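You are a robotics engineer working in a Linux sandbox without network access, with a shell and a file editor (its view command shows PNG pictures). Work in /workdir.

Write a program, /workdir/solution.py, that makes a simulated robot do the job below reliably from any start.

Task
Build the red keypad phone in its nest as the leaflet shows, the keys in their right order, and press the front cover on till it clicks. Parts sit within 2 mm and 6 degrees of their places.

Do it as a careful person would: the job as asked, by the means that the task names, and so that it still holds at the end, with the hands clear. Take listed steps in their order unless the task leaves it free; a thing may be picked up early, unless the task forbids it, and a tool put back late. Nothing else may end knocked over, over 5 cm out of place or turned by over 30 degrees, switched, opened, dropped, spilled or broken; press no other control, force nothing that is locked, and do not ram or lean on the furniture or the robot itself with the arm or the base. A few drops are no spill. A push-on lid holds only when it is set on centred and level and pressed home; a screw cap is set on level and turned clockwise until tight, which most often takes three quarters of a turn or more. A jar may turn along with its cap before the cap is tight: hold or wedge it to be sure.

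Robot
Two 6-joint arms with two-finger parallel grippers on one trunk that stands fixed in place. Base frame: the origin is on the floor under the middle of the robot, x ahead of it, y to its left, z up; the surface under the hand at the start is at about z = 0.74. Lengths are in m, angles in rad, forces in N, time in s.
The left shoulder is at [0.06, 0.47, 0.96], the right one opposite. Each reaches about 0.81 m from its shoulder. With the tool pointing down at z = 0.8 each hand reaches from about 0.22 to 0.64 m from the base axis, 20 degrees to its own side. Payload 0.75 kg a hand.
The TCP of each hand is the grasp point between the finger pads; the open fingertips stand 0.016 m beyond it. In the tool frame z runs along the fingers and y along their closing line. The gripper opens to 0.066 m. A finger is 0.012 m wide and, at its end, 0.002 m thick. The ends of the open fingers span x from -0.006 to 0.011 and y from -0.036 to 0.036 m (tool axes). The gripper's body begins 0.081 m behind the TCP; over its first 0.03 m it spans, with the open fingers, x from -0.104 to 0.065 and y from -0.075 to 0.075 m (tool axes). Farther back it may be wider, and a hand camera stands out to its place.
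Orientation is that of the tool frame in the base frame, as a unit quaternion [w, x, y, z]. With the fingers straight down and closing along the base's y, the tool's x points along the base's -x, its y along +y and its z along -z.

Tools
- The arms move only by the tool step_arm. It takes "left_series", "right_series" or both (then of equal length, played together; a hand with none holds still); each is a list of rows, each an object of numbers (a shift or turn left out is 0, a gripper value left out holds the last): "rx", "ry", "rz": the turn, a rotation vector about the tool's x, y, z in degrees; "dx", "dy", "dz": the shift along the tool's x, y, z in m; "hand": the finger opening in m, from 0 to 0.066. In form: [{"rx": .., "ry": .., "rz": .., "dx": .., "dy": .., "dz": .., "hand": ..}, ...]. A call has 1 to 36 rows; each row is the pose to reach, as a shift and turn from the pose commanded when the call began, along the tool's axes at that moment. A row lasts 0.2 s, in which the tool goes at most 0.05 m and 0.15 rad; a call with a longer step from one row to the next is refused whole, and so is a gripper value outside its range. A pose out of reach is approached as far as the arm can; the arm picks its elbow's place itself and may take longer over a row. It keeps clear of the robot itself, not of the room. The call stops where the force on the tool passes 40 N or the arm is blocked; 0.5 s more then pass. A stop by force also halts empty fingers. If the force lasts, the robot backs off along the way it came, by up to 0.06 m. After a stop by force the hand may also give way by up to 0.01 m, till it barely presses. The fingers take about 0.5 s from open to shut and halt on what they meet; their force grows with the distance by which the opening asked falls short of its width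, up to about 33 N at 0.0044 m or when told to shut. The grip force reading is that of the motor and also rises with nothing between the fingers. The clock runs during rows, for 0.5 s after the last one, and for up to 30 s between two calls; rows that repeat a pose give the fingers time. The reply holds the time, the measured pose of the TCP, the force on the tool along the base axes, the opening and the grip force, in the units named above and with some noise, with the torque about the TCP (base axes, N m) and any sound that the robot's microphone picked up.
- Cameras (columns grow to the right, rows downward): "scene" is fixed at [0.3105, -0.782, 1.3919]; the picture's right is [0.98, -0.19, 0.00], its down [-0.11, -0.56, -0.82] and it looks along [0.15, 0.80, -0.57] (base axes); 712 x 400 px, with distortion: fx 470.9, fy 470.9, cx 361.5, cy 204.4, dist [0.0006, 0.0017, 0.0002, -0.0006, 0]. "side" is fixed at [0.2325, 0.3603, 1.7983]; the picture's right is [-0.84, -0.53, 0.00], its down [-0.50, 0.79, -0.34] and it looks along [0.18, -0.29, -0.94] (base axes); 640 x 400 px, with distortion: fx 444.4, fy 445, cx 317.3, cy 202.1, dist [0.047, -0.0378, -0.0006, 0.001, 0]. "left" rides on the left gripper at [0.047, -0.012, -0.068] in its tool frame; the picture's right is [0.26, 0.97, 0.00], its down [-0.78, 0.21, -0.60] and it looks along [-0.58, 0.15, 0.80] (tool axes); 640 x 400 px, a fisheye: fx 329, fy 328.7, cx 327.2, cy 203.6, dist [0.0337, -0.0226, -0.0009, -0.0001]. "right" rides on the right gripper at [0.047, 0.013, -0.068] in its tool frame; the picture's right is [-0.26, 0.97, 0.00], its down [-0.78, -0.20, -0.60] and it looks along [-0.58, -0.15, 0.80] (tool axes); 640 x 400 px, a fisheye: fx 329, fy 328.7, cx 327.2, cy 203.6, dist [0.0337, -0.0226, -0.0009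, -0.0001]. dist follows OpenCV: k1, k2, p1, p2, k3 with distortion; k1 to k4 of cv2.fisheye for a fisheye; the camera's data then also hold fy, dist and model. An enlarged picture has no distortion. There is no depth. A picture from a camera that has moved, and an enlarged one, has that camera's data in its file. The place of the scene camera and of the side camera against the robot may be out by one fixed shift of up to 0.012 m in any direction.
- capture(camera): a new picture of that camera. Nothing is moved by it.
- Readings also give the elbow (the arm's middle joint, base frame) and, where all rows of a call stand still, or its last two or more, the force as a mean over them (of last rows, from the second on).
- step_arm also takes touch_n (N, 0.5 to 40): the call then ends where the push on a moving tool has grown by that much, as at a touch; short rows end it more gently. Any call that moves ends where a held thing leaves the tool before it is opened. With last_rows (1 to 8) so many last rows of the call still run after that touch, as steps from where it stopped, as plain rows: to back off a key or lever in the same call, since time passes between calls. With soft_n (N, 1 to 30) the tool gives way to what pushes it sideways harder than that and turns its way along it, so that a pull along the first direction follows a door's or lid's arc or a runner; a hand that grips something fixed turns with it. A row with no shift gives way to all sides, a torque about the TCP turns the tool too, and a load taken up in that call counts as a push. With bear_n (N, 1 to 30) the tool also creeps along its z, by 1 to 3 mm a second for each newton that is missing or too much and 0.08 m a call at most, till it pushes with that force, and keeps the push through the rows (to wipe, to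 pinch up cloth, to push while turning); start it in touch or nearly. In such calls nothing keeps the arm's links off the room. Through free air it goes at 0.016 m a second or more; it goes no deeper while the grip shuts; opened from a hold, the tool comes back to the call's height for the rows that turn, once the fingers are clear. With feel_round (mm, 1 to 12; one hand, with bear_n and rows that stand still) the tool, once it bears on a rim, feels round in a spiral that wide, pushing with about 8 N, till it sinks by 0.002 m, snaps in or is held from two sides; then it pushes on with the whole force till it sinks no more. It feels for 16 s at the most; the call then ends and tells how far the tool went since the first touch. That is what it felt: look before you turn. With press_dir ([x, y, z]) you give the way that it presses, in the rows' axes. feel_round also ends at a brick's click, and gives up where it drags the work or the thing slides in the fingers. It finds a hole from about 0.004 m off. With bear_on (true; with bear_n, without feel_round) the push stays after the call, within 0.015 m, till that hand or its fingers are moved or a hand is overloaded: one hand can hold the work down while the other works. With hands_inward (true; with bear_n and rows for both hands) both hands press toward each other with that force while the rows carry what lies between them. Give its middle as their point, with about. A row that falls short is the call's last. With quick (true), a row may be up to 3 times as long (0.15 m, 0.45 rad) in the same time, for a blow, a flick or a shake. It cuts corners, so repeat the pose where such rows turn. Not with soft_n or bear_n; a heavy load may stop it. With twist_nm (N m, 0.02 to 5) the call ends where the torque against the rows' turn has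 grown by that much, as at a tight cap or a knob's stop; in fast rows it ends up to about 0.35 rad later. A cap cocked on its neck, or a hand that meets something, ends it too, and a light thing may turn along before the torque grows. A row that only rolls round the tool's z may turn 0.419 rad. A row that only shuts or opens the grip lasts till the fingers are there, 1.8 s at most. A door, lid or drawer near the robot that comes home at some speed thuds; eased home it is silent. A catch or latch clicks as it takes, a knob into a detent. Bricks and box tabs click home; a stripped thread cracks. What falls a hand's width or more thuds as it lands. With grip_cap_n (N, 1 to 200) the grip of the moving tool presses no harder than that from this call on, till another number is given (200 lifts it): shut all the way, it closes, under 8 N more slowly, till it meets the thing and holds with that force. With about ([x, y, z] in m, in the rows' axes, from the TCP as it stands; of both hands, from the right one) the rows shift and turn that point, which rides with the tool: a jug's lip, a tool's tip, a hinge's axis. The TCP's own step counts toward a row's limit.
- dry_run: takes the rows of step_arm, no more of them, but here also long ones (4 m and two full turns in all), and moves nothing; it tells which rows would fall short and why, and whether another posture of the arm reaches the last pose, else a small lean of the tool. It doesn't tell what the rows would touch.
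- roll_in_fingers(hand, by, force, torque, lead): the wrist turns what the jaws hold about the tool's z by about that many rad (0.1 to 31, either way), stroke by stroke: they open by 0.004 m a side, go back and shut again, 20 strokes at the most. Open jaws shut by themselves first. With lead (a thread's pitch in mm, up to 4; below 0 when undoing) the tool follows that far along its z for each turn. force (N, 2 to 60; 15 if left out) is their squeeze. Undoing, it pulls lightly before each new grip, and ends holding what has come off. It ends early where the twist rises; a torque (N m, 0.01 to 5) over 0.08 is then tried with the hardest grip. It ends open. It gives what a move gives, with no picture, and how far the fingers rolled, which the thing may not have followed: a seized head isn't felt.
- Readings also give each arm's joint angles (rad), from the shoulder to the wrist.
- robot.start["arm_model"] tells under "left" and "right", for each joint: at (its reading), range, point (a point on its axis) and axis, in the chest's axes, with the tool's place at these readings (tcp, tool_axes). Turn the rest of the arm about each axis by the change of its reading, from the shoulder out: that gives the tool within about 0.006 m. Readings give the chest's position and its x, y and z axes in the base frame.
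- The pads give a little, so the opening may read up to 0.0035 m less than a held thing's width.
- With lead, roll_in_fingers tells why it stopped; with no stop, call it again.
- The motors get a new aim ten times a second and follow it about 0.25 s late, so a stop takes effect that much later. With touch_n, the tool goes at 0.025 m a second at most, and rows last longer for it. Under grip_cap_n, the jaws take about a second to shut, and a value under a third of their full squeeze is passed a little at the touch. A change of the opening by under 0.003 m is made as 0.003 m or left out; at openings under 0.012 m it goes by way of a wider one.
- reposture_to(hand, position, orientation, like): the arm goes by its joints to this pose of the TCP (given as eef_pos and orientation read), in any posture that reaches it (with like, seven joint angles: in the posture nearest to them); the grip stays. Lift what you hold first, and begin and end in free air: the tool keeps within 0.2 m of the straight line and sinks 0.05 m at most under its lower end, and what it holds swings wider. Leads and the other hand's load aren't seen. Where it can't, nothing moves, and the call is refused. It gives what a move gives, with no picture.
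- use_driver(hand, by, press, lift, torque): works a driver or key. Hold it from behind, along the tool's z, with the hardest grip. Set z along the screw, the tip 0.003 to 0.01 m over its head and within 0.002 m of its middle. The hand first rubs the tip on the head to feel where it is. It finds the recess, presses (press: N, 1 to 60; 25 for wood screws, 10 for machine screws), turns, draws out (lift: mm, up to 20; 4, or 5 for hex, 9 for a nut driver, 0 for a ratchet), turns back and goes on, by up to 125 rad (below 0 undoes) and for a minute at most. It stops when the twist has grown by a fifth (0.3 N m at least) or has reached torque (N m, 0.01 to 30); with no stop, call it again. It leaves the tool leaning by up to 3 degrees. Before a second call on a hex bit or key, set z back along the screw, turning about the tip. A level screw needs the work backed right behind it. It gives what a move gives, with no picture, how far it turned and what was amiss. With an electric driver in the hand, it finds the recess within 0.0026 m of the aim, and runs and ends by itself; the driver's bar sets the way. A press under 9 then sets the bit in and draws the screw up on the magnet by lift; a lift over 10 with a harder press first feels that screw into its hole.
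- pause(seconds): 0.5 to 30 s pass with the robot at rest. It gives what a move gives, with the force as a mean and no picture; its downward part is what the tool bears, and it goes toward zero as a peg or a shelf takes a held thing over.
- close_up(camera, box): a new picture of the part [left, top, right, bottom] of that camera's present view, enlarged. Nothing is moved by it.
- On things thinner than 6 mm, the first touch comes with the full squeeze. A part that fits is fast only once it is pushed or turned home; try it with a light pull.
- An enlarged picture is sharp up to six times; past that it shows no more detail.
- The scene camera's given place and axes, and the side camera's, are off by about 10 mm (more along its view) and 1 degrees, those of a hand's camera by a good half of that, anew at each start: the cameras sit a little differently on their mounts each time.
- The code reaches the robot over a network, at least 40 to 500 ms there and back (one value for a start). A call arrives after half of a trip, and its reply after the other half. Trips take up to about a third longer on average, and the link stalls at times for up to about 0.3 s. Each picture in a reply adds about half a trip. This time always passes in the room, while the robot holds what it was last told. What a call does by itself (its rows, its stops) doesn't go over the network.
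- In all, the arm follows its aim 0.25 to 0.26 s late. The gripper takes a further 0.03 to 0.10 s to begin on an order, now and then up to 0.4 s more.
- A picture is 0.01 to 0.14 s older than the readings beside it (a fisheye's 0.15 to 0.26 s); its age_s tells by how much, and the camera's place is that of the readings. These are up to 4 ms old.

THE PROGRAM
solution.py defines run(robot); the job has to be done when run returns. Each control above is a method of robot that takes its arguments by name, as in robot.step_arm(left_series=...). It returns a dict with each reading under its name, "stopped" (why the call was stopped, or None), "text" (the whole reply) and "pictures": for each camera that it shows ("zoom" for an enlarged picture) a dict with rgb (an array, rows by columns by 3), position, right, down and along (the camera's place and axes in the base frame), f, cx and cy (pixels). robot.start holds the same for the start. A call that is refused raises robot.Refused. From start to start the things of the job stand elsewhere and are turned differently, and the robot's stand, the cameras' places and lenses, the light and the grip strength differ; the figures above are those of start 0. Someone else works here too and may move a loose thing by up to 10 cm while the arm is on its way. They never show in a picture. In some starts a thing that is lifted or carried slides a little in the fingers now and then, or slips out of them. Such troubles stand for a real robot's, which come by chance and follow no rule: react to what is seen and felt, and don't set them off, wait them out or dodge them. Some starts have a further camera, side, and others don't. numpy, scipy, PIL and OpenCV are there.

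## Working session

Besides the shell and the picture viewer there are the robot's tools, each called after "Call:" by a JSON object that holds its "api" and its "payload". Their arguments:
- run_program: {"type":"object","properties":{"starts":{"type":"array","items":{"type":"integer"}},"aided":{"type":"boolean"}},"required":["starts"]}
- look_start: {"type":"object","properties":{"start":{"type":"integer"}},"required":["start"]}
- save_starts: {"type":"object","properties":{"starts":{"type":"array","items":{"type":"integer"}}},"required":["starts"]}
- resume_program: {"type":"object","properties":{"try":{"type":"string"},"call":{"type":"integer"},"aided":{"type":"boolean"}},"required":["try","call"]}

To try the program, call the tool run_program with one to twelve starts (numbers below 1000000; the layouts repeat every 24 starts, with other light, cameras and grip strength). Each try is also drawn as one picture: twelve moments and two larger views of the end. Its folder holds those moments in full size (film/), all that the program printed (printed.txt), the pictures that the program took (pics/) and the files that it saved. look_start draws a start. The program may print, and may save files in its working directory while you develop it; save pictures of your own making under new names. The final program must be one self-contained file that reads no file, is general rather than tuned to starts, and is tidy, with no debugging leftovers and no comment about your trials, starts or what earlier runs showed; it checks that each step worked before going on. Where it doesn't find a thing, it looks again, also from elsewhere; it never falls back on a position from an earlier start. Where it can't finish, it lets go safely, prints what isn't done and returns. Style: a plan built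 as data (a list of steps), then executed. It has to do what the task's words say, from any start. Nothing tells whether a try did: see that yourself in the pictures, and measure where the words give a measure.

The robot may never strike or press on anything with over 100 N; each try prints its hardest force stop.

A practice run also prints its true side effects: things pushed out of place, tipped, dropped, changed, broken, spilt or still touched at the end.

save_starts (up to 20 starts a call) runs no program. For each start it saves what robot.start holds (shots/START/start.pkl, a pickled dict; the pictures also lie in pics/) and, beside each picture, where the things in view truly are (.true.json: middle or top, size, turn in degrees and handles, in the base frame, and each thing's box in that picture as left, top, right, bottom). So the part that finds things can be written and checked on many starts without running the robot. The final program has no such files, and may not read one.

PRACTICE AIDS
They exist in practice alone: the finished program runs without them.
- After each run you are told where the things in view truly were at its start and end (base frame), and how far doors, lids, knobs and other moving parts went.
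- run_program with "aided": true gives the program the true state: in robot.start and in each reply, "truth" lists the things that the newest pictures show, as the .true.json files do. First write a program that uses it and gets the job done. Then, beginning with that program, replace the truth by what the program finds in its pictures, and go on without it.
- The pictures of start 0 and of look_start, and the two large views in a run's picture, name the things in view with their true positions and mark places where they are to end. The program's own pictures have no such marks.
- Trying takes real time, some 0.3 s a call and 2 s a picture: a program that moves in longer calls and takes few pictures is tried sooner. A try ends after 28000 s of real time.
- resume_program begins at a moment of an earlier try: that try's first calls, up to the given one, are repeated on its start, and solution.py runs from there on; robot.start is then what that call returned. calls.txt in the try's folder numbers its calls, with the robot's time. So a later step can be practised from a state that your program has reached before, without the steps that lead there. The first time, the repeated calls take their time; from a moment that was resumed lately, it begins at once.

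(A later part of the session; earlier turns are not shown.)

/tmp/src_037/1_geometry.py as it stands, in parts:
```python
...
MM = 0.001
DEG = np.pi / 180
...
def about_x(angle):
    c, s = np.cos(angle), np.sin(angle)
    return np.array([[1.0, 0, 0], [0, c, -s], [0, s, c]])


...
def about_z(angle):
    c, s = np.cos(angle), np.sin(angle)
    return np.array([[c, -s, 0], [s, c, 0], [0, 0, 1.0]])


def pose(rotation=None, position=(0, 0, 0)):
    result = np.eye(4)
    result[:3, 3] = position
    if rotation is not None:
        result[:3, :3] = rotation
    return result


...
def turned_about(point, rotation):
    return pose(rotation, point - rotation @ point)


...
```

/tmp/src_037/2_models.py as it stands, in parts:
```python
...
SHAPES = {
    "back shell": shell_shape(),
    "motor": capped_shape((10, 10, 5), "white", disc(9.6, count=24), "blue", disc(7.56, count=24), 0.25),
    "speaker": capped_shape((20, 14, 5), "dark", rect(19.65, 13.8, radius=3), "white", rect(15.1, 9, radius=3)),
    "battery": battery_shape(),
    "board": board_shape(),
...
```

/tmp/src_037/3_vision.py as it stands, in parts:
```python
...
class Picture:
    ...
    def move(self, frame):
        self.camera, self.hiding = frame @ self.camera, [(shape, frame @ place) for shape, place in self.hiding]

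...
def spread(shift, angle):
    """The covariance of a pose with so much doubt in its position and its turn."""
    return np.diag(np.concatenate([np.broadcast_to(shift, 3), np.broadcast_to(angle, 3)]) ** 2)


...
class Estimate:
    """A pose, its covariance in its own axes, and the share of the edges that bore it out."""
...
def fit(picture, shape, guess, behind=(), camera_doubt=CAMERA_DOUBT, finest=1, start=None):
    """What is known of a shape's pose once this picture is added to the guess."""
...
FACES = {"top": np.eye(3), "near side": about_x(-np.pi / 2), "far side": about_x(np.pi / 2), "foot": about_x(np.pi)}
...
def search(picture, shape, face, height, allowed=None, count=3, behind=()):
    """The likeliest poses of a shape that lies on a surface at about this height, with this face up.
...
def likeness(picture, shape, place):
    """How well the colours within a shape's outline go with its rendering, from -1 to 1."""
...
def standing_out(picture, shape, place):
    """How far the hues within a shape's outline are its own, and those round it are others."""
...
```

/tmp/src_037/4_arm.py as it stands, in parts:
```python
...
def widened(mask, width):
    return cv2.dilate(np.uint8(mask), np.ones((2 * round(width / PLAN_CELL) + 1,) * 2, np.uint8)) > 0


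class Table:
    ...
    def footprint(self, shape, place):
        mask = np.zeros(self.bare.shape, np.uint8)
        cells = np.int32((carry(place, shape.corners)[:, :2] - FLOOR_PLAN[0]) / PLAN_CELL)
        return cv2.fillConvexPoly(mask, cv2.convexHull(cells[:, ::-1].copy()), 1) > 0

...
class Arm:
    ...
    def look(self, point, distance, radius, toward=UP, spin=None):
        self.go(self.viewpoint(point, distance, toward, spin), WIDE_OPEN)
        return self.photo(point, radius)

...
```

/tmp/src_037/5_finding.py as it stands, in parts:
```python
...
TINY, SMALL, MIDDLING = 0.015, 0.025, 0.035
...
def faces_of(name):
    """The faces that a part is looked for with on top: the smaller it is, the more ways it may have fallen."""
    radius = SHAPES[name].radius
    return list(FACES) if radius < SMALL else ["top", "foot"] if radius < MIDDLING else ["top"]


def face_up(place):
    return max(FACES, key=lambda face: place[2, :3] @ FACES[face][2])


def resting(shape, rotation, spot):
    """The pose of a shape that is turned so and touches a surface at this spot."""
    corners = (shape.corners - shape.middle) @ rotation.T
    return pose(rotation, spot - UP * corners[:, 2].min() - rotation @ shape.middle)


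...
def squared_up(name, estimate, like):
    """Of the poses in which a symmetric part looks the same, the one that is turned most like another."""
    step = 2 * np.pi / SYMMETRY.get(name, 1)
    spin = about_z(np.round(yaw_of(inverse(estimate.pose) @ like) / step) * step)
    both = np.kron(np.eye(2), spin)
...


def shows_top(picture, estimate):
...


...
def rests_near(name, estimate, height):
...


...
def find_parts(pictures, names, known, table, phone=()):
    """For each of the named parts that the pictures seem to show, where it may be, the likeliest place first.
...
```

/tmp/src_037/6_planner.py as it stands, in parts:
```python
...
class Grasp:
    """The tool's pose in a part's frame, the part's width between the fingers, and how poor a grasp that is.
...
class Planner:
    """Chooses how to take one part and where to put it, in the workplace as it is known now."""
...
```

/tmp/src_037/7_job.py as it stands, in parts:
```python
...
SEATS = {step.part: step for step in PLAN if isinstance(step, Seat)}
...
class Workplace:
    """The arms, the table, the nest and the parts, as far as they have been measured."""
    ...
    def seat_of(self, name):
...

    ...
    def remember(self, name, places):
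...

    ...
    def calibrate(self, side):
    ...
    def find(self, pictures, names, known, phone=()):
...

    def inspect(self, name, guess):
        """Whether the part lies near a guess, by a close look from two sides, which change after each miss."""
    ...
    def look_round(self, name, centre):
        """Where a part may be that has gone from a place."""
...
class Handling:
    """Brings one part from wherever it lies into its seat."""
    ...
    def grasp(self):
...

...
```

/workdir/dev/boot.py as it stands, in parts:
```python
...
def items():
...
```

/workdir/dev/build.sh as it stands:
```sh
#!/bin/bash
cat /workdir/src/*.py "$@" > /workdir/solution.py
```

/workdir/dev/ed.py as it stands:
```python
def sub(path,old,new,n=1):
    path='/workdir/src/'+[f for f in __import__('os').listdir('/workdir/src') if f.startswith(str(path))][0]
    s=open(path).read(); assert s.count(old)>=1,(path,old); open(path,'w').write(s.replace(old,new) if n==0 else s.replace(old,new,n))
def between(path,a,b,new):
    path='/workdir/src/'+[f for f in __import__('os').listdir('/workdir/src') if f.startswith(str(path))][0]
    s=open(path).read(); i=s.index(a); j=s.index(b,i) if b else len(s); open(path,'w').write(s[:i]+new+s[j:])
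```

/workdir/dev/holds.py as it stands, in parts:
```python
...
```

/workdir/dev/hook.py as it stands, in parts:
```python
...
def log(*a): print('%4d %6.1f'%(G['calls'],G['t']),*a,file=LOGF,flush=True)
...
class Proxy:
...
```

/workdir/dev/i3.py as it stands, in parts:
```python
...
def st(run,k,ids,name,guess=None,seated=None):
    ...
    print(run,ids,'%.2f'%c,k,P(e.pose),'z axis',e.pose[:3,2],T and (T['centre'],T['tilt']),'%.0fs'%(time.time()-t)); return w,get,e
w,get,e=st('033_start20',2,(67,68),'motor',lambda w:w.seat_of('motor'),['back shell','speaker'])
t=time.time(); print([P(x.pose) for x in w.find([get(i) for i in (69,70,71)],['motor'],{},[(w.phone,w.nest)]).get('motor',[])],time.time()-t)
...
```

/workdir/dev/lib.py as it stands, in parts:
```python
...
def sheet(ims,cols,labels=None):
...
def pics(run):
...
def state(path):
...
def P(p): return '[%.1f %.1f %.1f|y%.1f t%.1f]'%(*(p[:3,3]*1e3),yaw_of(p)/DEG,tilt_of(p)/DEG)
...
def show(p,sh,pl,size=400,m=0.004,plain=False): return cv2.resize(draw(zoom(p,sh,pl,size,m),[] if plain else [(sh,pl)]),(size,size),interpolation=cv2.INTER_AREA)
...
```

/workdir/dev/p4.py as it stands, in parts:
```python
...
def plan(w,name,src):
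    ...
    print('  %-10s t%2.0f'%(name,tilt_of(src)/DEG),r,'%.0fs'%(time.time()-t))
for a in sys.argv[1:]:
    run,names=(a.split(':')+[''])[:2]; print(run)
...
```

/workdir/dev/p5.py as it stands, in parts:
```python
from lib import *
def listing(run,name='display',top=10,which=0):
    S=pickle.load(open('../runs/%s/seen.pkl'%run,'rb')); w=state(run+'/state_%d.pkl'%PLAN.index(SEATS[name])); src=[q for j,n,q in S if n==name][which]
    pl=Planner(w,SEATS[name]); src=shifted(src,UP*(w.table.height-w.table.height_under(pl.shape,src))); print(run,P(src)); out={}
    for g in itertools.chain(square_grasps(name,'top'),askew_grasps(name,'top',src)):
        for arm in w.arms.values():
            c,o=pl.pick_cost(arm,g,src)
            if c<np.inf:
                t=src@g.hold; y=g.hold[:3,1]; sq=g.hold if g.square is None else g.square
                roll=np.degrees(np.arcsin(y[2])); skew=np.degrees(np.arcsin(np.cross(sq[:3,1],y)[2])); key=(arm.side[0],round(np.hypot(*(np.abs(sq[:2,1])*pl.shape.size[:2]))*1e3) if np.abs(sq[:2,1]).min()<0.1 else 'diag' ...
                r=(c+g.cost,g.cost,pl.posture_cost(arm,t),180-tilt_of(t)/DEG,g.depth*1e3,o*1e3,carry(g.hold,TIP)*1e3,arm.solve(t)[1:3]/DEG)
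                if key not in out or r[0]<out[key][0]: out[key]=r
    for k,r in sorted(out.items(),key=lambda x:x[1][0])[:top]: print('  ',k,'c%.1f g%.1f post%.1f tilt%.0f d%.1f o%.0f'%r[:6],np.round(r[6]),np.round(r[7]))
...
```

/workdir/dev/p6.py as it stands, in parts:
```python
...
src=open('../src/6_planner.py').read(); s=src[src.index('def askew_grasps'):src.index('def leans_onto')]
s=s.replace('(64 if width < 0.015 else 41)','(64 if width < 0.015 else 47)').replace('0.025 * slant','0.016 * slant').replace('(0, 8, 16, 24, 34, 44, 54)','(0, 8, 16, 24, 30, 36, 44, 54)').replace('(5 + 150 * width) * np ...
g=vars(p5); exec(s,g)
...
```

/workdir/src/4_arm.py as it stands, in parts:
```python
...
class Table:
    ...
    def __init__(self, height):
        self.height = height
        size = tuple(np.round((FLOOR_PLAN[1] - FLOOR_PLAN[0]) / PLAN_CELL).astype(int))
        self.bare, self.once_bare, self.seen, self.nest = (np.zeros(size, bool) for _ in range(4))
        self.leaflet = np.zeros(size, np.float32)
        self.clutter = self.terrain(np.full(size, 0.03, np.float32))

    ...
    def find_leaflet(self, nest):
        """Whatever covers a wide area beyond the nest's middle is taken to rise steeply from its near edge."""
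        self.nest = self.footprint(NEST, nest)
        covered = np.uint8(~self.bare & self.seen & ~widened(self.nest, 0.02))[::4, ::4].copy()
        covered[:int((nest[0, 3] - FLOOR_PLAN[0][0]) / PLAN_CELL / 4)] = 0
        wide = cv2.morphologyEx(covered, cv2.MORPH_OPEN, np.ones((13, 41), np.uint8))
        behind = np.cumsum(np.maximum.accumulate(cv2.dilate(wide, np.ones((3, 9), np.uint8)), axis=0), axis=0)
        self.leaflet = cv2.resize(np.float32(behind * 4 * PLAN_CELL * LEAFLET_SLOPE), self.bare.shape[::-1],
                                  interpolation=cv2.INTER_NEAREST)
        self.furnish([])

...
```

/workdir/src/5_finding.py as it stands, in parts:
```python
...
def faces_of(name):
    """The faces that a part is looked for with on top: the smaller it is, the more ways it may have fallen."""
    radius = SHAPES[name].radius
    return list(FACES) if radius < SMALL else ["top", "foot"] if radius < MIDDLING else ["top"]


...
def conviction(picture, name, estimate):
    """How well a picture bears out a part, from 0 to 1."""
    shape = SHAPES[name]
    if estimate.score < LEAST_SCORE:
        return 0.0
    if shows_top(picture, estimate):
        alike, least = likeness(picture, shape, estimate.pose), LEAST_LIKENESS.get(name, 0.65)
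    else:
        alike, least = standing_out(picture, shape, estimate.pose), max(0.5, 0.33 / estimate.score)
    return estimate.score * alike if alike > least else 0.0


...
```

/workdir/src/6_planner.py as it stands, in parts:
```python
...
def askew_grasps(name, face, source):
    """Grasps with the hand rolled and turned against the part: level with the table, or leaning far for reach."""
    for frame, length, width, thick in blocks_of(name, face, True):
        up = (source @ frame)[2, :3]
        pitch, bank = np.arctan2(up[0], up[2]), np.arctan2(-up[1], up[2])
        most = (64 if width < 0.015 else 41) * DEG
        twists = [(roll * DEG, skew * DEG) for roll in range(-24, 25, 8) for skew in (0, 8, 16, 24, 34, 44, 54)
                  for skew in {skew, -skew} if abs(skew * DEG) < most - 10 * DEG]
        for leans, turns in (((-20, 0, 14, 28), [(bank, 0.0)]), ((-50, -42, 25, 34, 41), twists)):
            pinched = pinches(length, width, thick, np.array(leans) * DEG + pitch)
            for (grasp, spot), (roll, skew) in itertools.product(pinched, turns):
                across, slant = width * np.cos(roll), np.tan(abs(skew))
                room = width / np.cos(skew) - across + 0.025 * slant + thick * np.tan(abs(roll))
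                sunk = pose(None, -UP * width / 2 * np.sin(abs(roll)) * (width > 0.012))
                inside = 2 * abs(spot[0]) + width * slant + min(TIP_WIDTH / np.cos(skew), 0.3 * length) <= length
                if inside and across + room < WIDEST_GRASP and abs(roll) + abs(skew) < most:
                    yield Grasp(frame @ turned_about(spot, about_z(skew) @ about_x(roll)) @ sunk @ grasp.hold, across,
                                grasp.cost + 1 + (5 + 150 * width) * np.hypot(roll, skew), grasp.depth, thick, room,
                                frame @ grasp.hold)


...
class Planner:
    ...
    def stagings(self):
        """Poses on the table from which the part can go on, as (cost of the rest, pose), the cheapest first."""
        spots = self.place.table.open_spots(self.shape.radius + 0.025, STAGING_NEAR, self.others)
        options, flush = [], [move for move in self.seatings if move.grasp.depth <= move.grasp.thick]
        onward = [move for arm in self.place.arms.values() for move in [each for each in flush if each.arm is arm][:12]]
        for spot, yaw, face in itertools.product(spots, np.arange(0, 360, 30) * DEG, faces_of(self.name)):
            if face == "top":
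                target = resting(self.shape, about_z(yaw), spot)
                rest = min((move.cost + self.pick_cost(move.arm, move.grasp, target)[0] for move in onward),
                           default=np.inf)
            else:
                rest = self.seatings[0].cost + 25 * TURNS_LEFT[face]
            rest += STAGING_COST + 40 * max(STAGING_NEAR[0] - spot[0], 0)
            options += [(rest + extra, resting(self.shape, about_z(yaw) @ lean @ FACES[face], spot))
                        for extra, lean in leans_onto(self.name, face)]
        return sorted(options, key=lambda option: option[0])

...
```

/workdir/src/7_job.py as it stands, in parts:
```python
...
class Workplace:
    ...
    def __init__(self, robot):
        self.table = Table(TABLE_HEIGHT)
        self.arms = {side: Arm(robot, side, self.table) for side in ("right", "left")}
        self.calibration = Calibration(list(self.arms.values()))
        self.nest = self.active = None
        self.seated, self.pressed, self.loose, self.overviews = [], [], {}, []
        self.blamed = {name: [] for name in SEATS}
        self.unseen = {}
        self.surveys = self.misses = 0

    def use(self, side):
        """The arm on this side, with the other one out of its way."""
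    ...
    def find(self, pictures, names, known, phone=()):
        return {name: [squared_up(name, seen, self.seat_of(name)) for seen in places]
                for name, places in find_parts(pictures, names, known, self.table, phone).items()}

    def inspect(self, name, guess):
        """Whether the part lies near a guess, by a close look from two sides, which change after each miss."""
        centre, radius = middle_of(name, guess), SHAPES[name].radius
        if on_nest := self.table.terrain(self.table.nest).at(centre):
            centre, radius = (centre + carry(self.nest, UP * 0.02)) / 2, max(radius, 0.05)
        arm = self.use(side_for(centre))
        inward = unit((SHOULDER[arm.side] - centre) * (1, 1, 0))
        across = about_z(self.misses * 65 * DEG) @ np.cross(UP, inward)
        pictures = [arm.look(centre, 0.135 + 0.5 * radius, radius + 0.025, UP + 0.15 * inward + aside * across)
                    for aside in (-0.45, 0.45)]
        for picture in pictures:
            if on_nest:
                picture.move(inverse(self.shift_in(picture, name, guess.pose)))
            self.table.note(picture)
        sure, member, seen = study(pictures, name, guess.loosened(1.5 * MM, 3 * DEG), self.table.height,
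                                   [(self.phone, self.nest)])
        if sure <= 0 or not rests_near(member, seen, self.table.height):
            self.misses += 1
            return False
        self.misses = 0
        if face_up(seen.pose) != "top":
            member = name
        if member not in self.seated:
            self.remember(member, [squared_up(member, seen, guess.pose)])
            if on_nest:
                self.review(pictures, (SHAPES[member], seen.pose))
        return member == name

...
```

```bash
cd /workdir/dev; export OMP_NUM_THREADS=1 OPENBLAS_NUM_THREADS=1
python - <<'E'
from ed import *
sub(6,'(64 if width < 0.015 else 41)','(64 if width < 0.015 else 45)')
sub(6,'0.025 * slant','0.018 * slant')
sub(6,'(0, 8, 16, 24, 34, 44, 54)','(0, 8, 16, 24, 32, 43, 53)')
sub(6,'''                    yield Grasp(frame @ turned_about(spot, about_z(skew) @ about_x(roll)) @ sunk @ grasp.hold, across,
                                grasp.cost + 1 + (5 + 150 * width) * np.hypot(roll, skew), grasp.depth, thick, room,
                                frame @ grasp.hold)
''','''                    tipping = 1500 * (width * roll) ** 2 * (width > 4 * thick) / width
                    yield Grasp(frame @ turned_about(spot, about_z(skew) @ about_x(roll)) @ sunk @ grasp.hold, across,
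                                grasp.cost + 1 + (5 + 150 * width) * np.hypot(roll, skew) + tipping, grasp.depth,
                                thick, room, frame @ grasp.hold)
''')
sub(6,'tipping = 1500 * (width * roll) ** 2 * (width > 4 * thick) / width','tipping = 800 * width * roll ** 2 if width > 5 * thick else 0.0')
sub(5,'''    """The faces that a part is looked for with on top: the smaller it is, the more ways it may have fallen."""
    radius = SHAPES[name].radius
    return list(FACES) if radius < SMALL else ["top", "foot"] if radius < MIDDLING else ["top"]
''','''    """The faces that a part is looked for with on top: a small one may have fallen any way."""
    return list(FACES) if SHAPES[name].radius < MIDDLING else ["top"]
''')
sub(6,'''        for spot, yaw, face in itertools.product(spots, np.arange(0, 360, 30) * DEG, faces_of(self.name)):''','''        faces = FACES if self.shape.radius < SMALL else ["top"]
        for spot, yaw, face in itertools.product(spots, np.arange(0, 360, 30) * DEG, faces):''')
sub(4,'self.bare, self.once_bare, self.seen, self.nest = (np.zeros(size, bool) for _ in range(4))','self.bare, self.once_bare, self.seen, self.nest, self.fixed = (np.zeros(size, bool) for _ in range(5))')
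sub(4,'''        covered = np.uint8(~self.bare & self.seen & ~widened(self.nest, 0.02))[::4, ::4].copy()
''','''        self.fixed = ~self.bare & self.seen & ~widened(self.nest, 0.02)
        covered = np.uint8(self.fixed[::4, ::4])
''')
sub(7,'''        return {name: [squared_up(name, seen, self.seat_of(name)) for seen in places]
                for name, places in find_parts(pictures, names, known, self.table, phone).items()}
''','''        return {name: [squared_up(name, seen, self.seat_of(name)) for seen in places if not self.is_rack(name, seen)]
                for name, places in find_parts(pictures, names, known, self.table, phone).items()}

    def is_rack(self, name, seen):
        """Whether the blank side of a part that has been handled seems to show where something has always stood."""
        shape = SHAPES[name]
        return (bool(self.blamed[name]) and shape.radius > TINY and face_up(seen.pose) != "top"
                and self.table.fixed[self.table.footprint(shape, seen.pose)].mean() > 0.75)
''')
sub(7,'''        if sure <= 0 or not rests_near(member, seen, self.table.height):''','''        if sure <= 0 or not rests_near(member, seen, self.table.height) or self.is_rack(name, seen):''')
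sub(7,'''        self.misses = 0
        if face_up''','''        self.misses = 0
        self.table.fixed &= ~widened(self.table.footprint(SHAPES[name], seen.pose), 5 * MM)
        if face_up''')
E
grep -n 'faces_of\|MIDDLING' ../src/*.py; python - <<'E'
from lib import *
for n,s in SHAPES.items(): print(n,'%.1f'%(s.radius*1e3),end='; ')
E
python p5.py 037_start33 033_start17 037_start26 | grep -A3 start
cat > i6.py <<'E'
src=open('i3.py').read().split("w,get,e=st('033_start20'")[0]; exec(src)
exec(open('p4.py').read().split('for a in sys.argv')[0].replace('from lib import *',''))
w,get,e=st('037_start33',6,(110,111),'display')
plan(w,'display',e.pose)
t=time.time(); r=w.find([get(i) for i in (112,113,114)],['display'],{},[(w.phone,w.nest)]).get('display',[]); print([P(x.pose) for x in r],time.time()-t)
sheet([show(get(i),SHAPES['display'],e.pose,400) for i in (110,111,112)],3)
E
python i6.py
```

```text
../src/5_finding.py:9:TINY, SMALL, MIDDLING = 0.015, 0.025, 0.035
../src/5_finding.py:17:def faces_of(name):
../src/5_finding.py:19:    return list(FACES) if SHAPES[name].radius < MIDDLING else ["top"]
../src/5_finding.py:90:        sightings = [sighting for face in faces_of(name) if (face == "top") == upright
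../src/5_finding.py:136:    for face, order in itertools.product(faces_of(name), orders):
../src/6_planner.py:146:        if face == "top" and "foot" in faces_of(name):
../src/6_planner.py:293:        faces = [face for face in faces_of(self.name) if source[2, :3] @ FACES[face][2] > 0.4]
back shell 68.1; motor 7.5; speaker 12.5; battery 30.4; board 64.1; earpiece 7.8; display 27.1; key frame 40.3; call row 21.2; row 123 21.2; row 456 21.2; row 789 21.2; row *0# 21.2; front cover 68.1; 037_start33 [656.7 -77.1 749.6|y-111.8 t24.9]
   ('r', 42, 0, 24) c15.4 g7.0 post8.3 tilt45 d5.7 o64 [-0.  1.  2.] [68. 43.]
   ('r', 'diag', 0, 0) c18.3 g11.2 post4.2 tilt43 d3.5 o60 [-1.  2.  4.] [64. 52.]
   ('r', 'diag', -8, 0) c20.4 g13.9 post5.8 tilt43 d3.5 o64 [-1.  2.  1.] [66. 48.]
--
033_start17 [643.3 -34.5 753.0|y-95.6 t0.3]
   ('r', 'diag', 0, 0) c12.3 g4.0 post8.3 tilt45 d5.7 o63 [-2.  2.  1.] [68. 43.]
   ('r', 42, 8, 24) c16.0 g7.8 post8.3 tilt51 d5.7 o64 [-1.  1. -1.] [67. 50.]
   ('r', 'diag', -8, 0) c16.4 g7.7 post8.6 tilt50 d5.7 o64 [-1.  2. -2.] [67. 49.]
--
037_start26 [624.1 -65.5 749.9|y-90.3 t24.9]
   ('r', 34, 0, -24) c9.7 g6.5 post3.3 tilt37 d5.7 o55 [-1.  0.  2.] [64. 50.]
   ('r', 34, 8, -16) c9.8 g5.9 post2.9 tilt37 d5.7 o48 [-1.  0. -0.] [65. 46.]
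   ('r', 34, 0, -16) c9.9 g5.1 post4.8 tilt42 d5.7 o50 [-1.  0.  2.] [66. 47.]
037_start33 (110, 111) 0.00 display [651.0 -72.5 750.3|y-111.7 t25.3] z axis [ 0.4  -0.16  0.9 ] ([0.656, -0.068, 0.757], 90) 3s
  display    t25 r~>top t30 c24 w3 o37 l-4 tip[  0 -14   2] 4s
['[542.7 -89.2 744.3|y-0.8 t178.3]', '[488.6 -179.4 753.1|y179.9 t147.9]'] 6.820553779602051
```

```bash
cd /workdir/dev; export OMP_NUM_THREADS=1 OPENBLAS_NUM_THREADS=1
cat > i6.py <<'E'
from holds import *
run='037_start33'; get,M=pics(run); w=state(run+'/state_6.pkl'); sh=SHAPES['display']; ims=[]
g=resting(sh,about_z(-108*DEG)@FACES['near side'],np.array([0.655,-0.0705,w.table.height]))
for i in (110,111,112,113,114):
    p=get(i); e=fit(p,sh,Estimate(g,spread(3*MM,4*DEG))); print(i,P(e.pose),'%.2f'%e.score,shows_top(p,e),'lik %.2f so %.2f'%(likeness(p,sh,e.pose),standing_out(p,sh,e.pose)),[(P(x.pose),round(x.score,2)) for x in search(p,sh,'near side',w.table.height,lambda q:np.hypot(*(q-g[:3,3]).T[:2])<0.025,1)])
    ims.append(show(p,sh,e.pose,300,0.008))
sheet(ims,5)
E
python i6.py; sed -i "s/itertools.chain(square_grasps(name,'top'),askew_grasps(name,'top',src))/[g for f in faces_of(name) if src[2,:3]@FACES[f][2]>0.4 for g in itertools.chain(square_grasps(name,f),askew_grasps(name,f,src))]/; s/key=(arm.side\[0\],round(np.hypot(\*(np.abs(sq\[:2,1\])\*pl.shape.size\[:2\]))\*1e3) if np.abs(sq\[:2,1\]).min()<0.1 else 'diag',round(roll),round(skew))/tw=np.round(np.degrees(turn_vector(g.hold[:3,:3]@sq[:3,:3].T))); key=(arm.side[0],round(g.width*1e3),str(tw))/" p5.py; python p5.py 037_start33 037_start26 037_start25| grep -A5 start
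```

```text
110 [653.2 -69.8 760.5|y-109.0 t88.9] 0.61 False lik 0.73 so 0.41 [('[656.8 -73.7 757.6|y68.9 t89.4]', 0.97)]
111 [653.5 -70.2 760.7|y-108.4 t89.9] 0.58 False lik 0.91 so 0.55 [('[652.5 -72.0 761.4|y-106.8 t92.3]', 1.0)]
112 [653.8 -70.3 759.9|y-108.8 t87.8] 0.61 False lik 0.85 so 0.61 [('[654.1 -70.6 758.1|y-110.1 t87.4]', 1.0)]
113 [652.5 -70.2 759.2|y-109.2 t90.0] 0.42 False lik 0.66 so 0.35 [('[629.1 -75.2 758.4|y-11.2 t92.7]', 0.88)]
114 [653.4 -69.7 760.0|y-108.5 t89.0] 0.94 False lik 0.86 so 0.82 [('[653.1 -70.3 757.4|y-108.6 t88.6]', 0.99)]
037_start33 [656.7 -77.1 749.6|y-111.8 t24.9]
   ('r', 3, '[-24. -24.  -5.]') c9.4 g5.7 post3.7 tilt42 d6.0 o37 [ -7. -15.   2.] [64. 49.]
   ('r', 3, '[-23. -32.  -7.]') c14.1 g6.7 post7.3 tilt35 d4.5 o40 [ -8. -16.   2.] [68. 37.]
   ('r', 42, '[ 0.  0. 24.]') c15.4 g7.0 post8.3 tilt45 d5.7 o64 [-0.  1.  2.] [68. 43.]
   ('r', 53, '[0. 0. 0.]') c18.3 g11.2 post4.2 tilt43 d3.5 o60 [-1.  2.  4.] [64. 52.]
   ('r', 53, '[ 5. -6. -0.]') c20.4 g13.9 post5.8 tilt43 d3.5 o64 [-1.  2.  1.] [66. 48.]
--
037_start26 [624.1 -65.5 749.9|y-90.3 t24.9]
   ('r', 34, '[ -0.  -0. -24.]') c9.7 g6.5 post3.3 tilt37 d5.7 o55 [-1.  0.  2.] [64. 50.]
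   ('r', 34, '[  8.  -1. -16.]') c9.8 g5.9 post2.9 tilt37 d5.7 o48 [-1.  0. -0.] [65. 46.]
   ('r', 34, '[ -0.   0. -16.]') c9.9 g5.1 post4.8 tilt42 d5.7 o50 [-1.  0.  2.] [66. 47.]
   ('r', 34, '[ -0.   0. -32.]') c10.9 g7.7 post3.2 tilt31 d5.7 o61 [-1.  0.  2.] [65. 44.]
   ('r', 34, '[  0.  -0. -24.]') c10.9 g6.5 post4.4 tilt45 d5.7 o55 [-1.  0.  2.] [62. 56.]
--
037_start25 [664.8 -80.0 752.1|y-65.0 t22.7]
   ('r', 42, '[0. 0. 0.]') c7.5 g3.1 post4.4 tilt41 d5.7 o52 [-0. -8.  2.] [64. 50.]
   ('r', 42, '[ 0. -8. -0.]') c9.4 g5.3 post4.1 tilt41 d5.7 o52 [ 0. -8. -1.] [64. 50.]
   ('r', 42, '[-0.  8. -0.]') c9.9 g5.3 post4.6 tilt42 d5.7 o52 [-0. -8. -1.] [64. 50.]
   ('r', 42, '[0. 0. 8.]') c10.8 g3.9 post7.0 tilt42 d5.7 o55 [-0.  1.  2.] [67. 44.]
   ('r', 42, '[-0. -8.  0.]') c11.4 g5.3 post6.1 tilt42 d5.7 o52 [ 0. -8. -1.] [65. 48.]
```

View /workdir/dev/v.png

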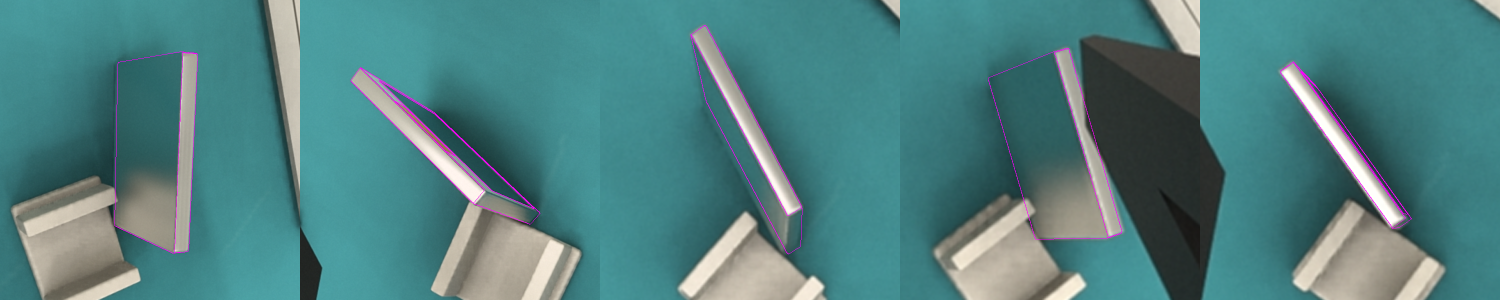

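```bash
cd /workdir/dev; export OMP_NUM_THREADS=1 OPENBLAS_NUM_THREADS=1
python - <<'E'
from ed import *
sub(5,'''    else:
        alike, least = standing_out(picture, shape, estimate.pose), max(0.5, 0.33 / estimate.score)
''','''    elif shape.radius > SMALL and abs(estimate.pose[2, 2]) < 0.3:
        alike, least = likeness(picture, shape, estimate.pose), 0.7
    else:
        alike, least = standing_out(picture, shape, estimate.pose), max(0.5, 0.33 / estimate.score)
''')
E
cat > i6.py <<'E'
src=open('i3.py').read().split("w,get,e=st('033_start20'")[0]; exec(src)
exec(open('p4.py').read().split('for a in sys.argv')[0].replace('from lib import *',''))
w,get,e=st('037_start33',6,(110,111),'display')
plan(w,'display',e.pose)
t=time.time(); r=w.find([get(i) for i in (112,113,114)],['display'],{},[(w.phone,w.nest)]).get('display',[]); print([P(x.pose) for x in r],time.time()-t)
E
python i6.py
cat > x8.py <<'E'
def run(robot):
    robot=Proxy(robot)
    try:
        w=Workplace(robot); w.calibrate('right')
        global side_for,faces_of; side_for=lambda p:'right'
        c=[np.array(t['centre']) for t in robot.start['truth'] if t['name']=='small display'][0]
        variant=int(abs(robot.start['left_force'][0])*10+abs(robot.start['right_force'][1])*10+0.5)%2; log('VARIANT',variant)
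        w.arms['right'].look(np.array([0.36,0.0,0.74]),0.22,0.125) and None
        w.remember('display',w.look_round('display',c))
        log('===== 6 display (')
        for k in range(4):
            if not w.inspect('display',w.loose['display'][0]) and not any(w.inspect('display',g) for g in w.look_round('display',c)[:2]): break
            seen=w.loose['display'][0]
            if seen.pose[0,3]<0.5: break
            keep=faces_of
            if variant and face_up(seen.pose)=='top':
                _b=Planner.best_move
                def bm(s,*a):
                    global faces_of
                    s.stagings; faces_of=lambda n:['top']
                    try: return _b(s,*a)
                    finally: faces_of=keep; Planner.best_move=_b
                Planner.best_move=bm
            w.survey=lambda:None
            try: Handling(w,SEATS['display']).move(seen)
            except Trouble as e: log('RESULT',e); break
    except Exception: log(traceback.format_exc()); print(traceback.format_exc()[-600:])
    log('END cpu %.0f'%time.process_time())
E
./build.sh hook.py x8.py
```

```text
037_start33 (110, 111) 0.45 display [653.5 -70.1 759.9|y-108.9 t89.0] z axis [ 0.95 -0.32  0.02] ([0.656, -0.068, 0.757], 90) 3s
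  display    t89 r~>near side t62 c31 w3 o23 l-11 tip[  6 -14   2] 5s
['[542.7 -89.2 744.3|y-0.8 t178.3]', '[622.3 -0.9 761.5|y87.1 t87.1]', '[589.7 -31.2 760.2|y177.3 t74.3]', '[488.6 -179.4 753.1|y179.9 t147.9]'] 8.089975595474243
```

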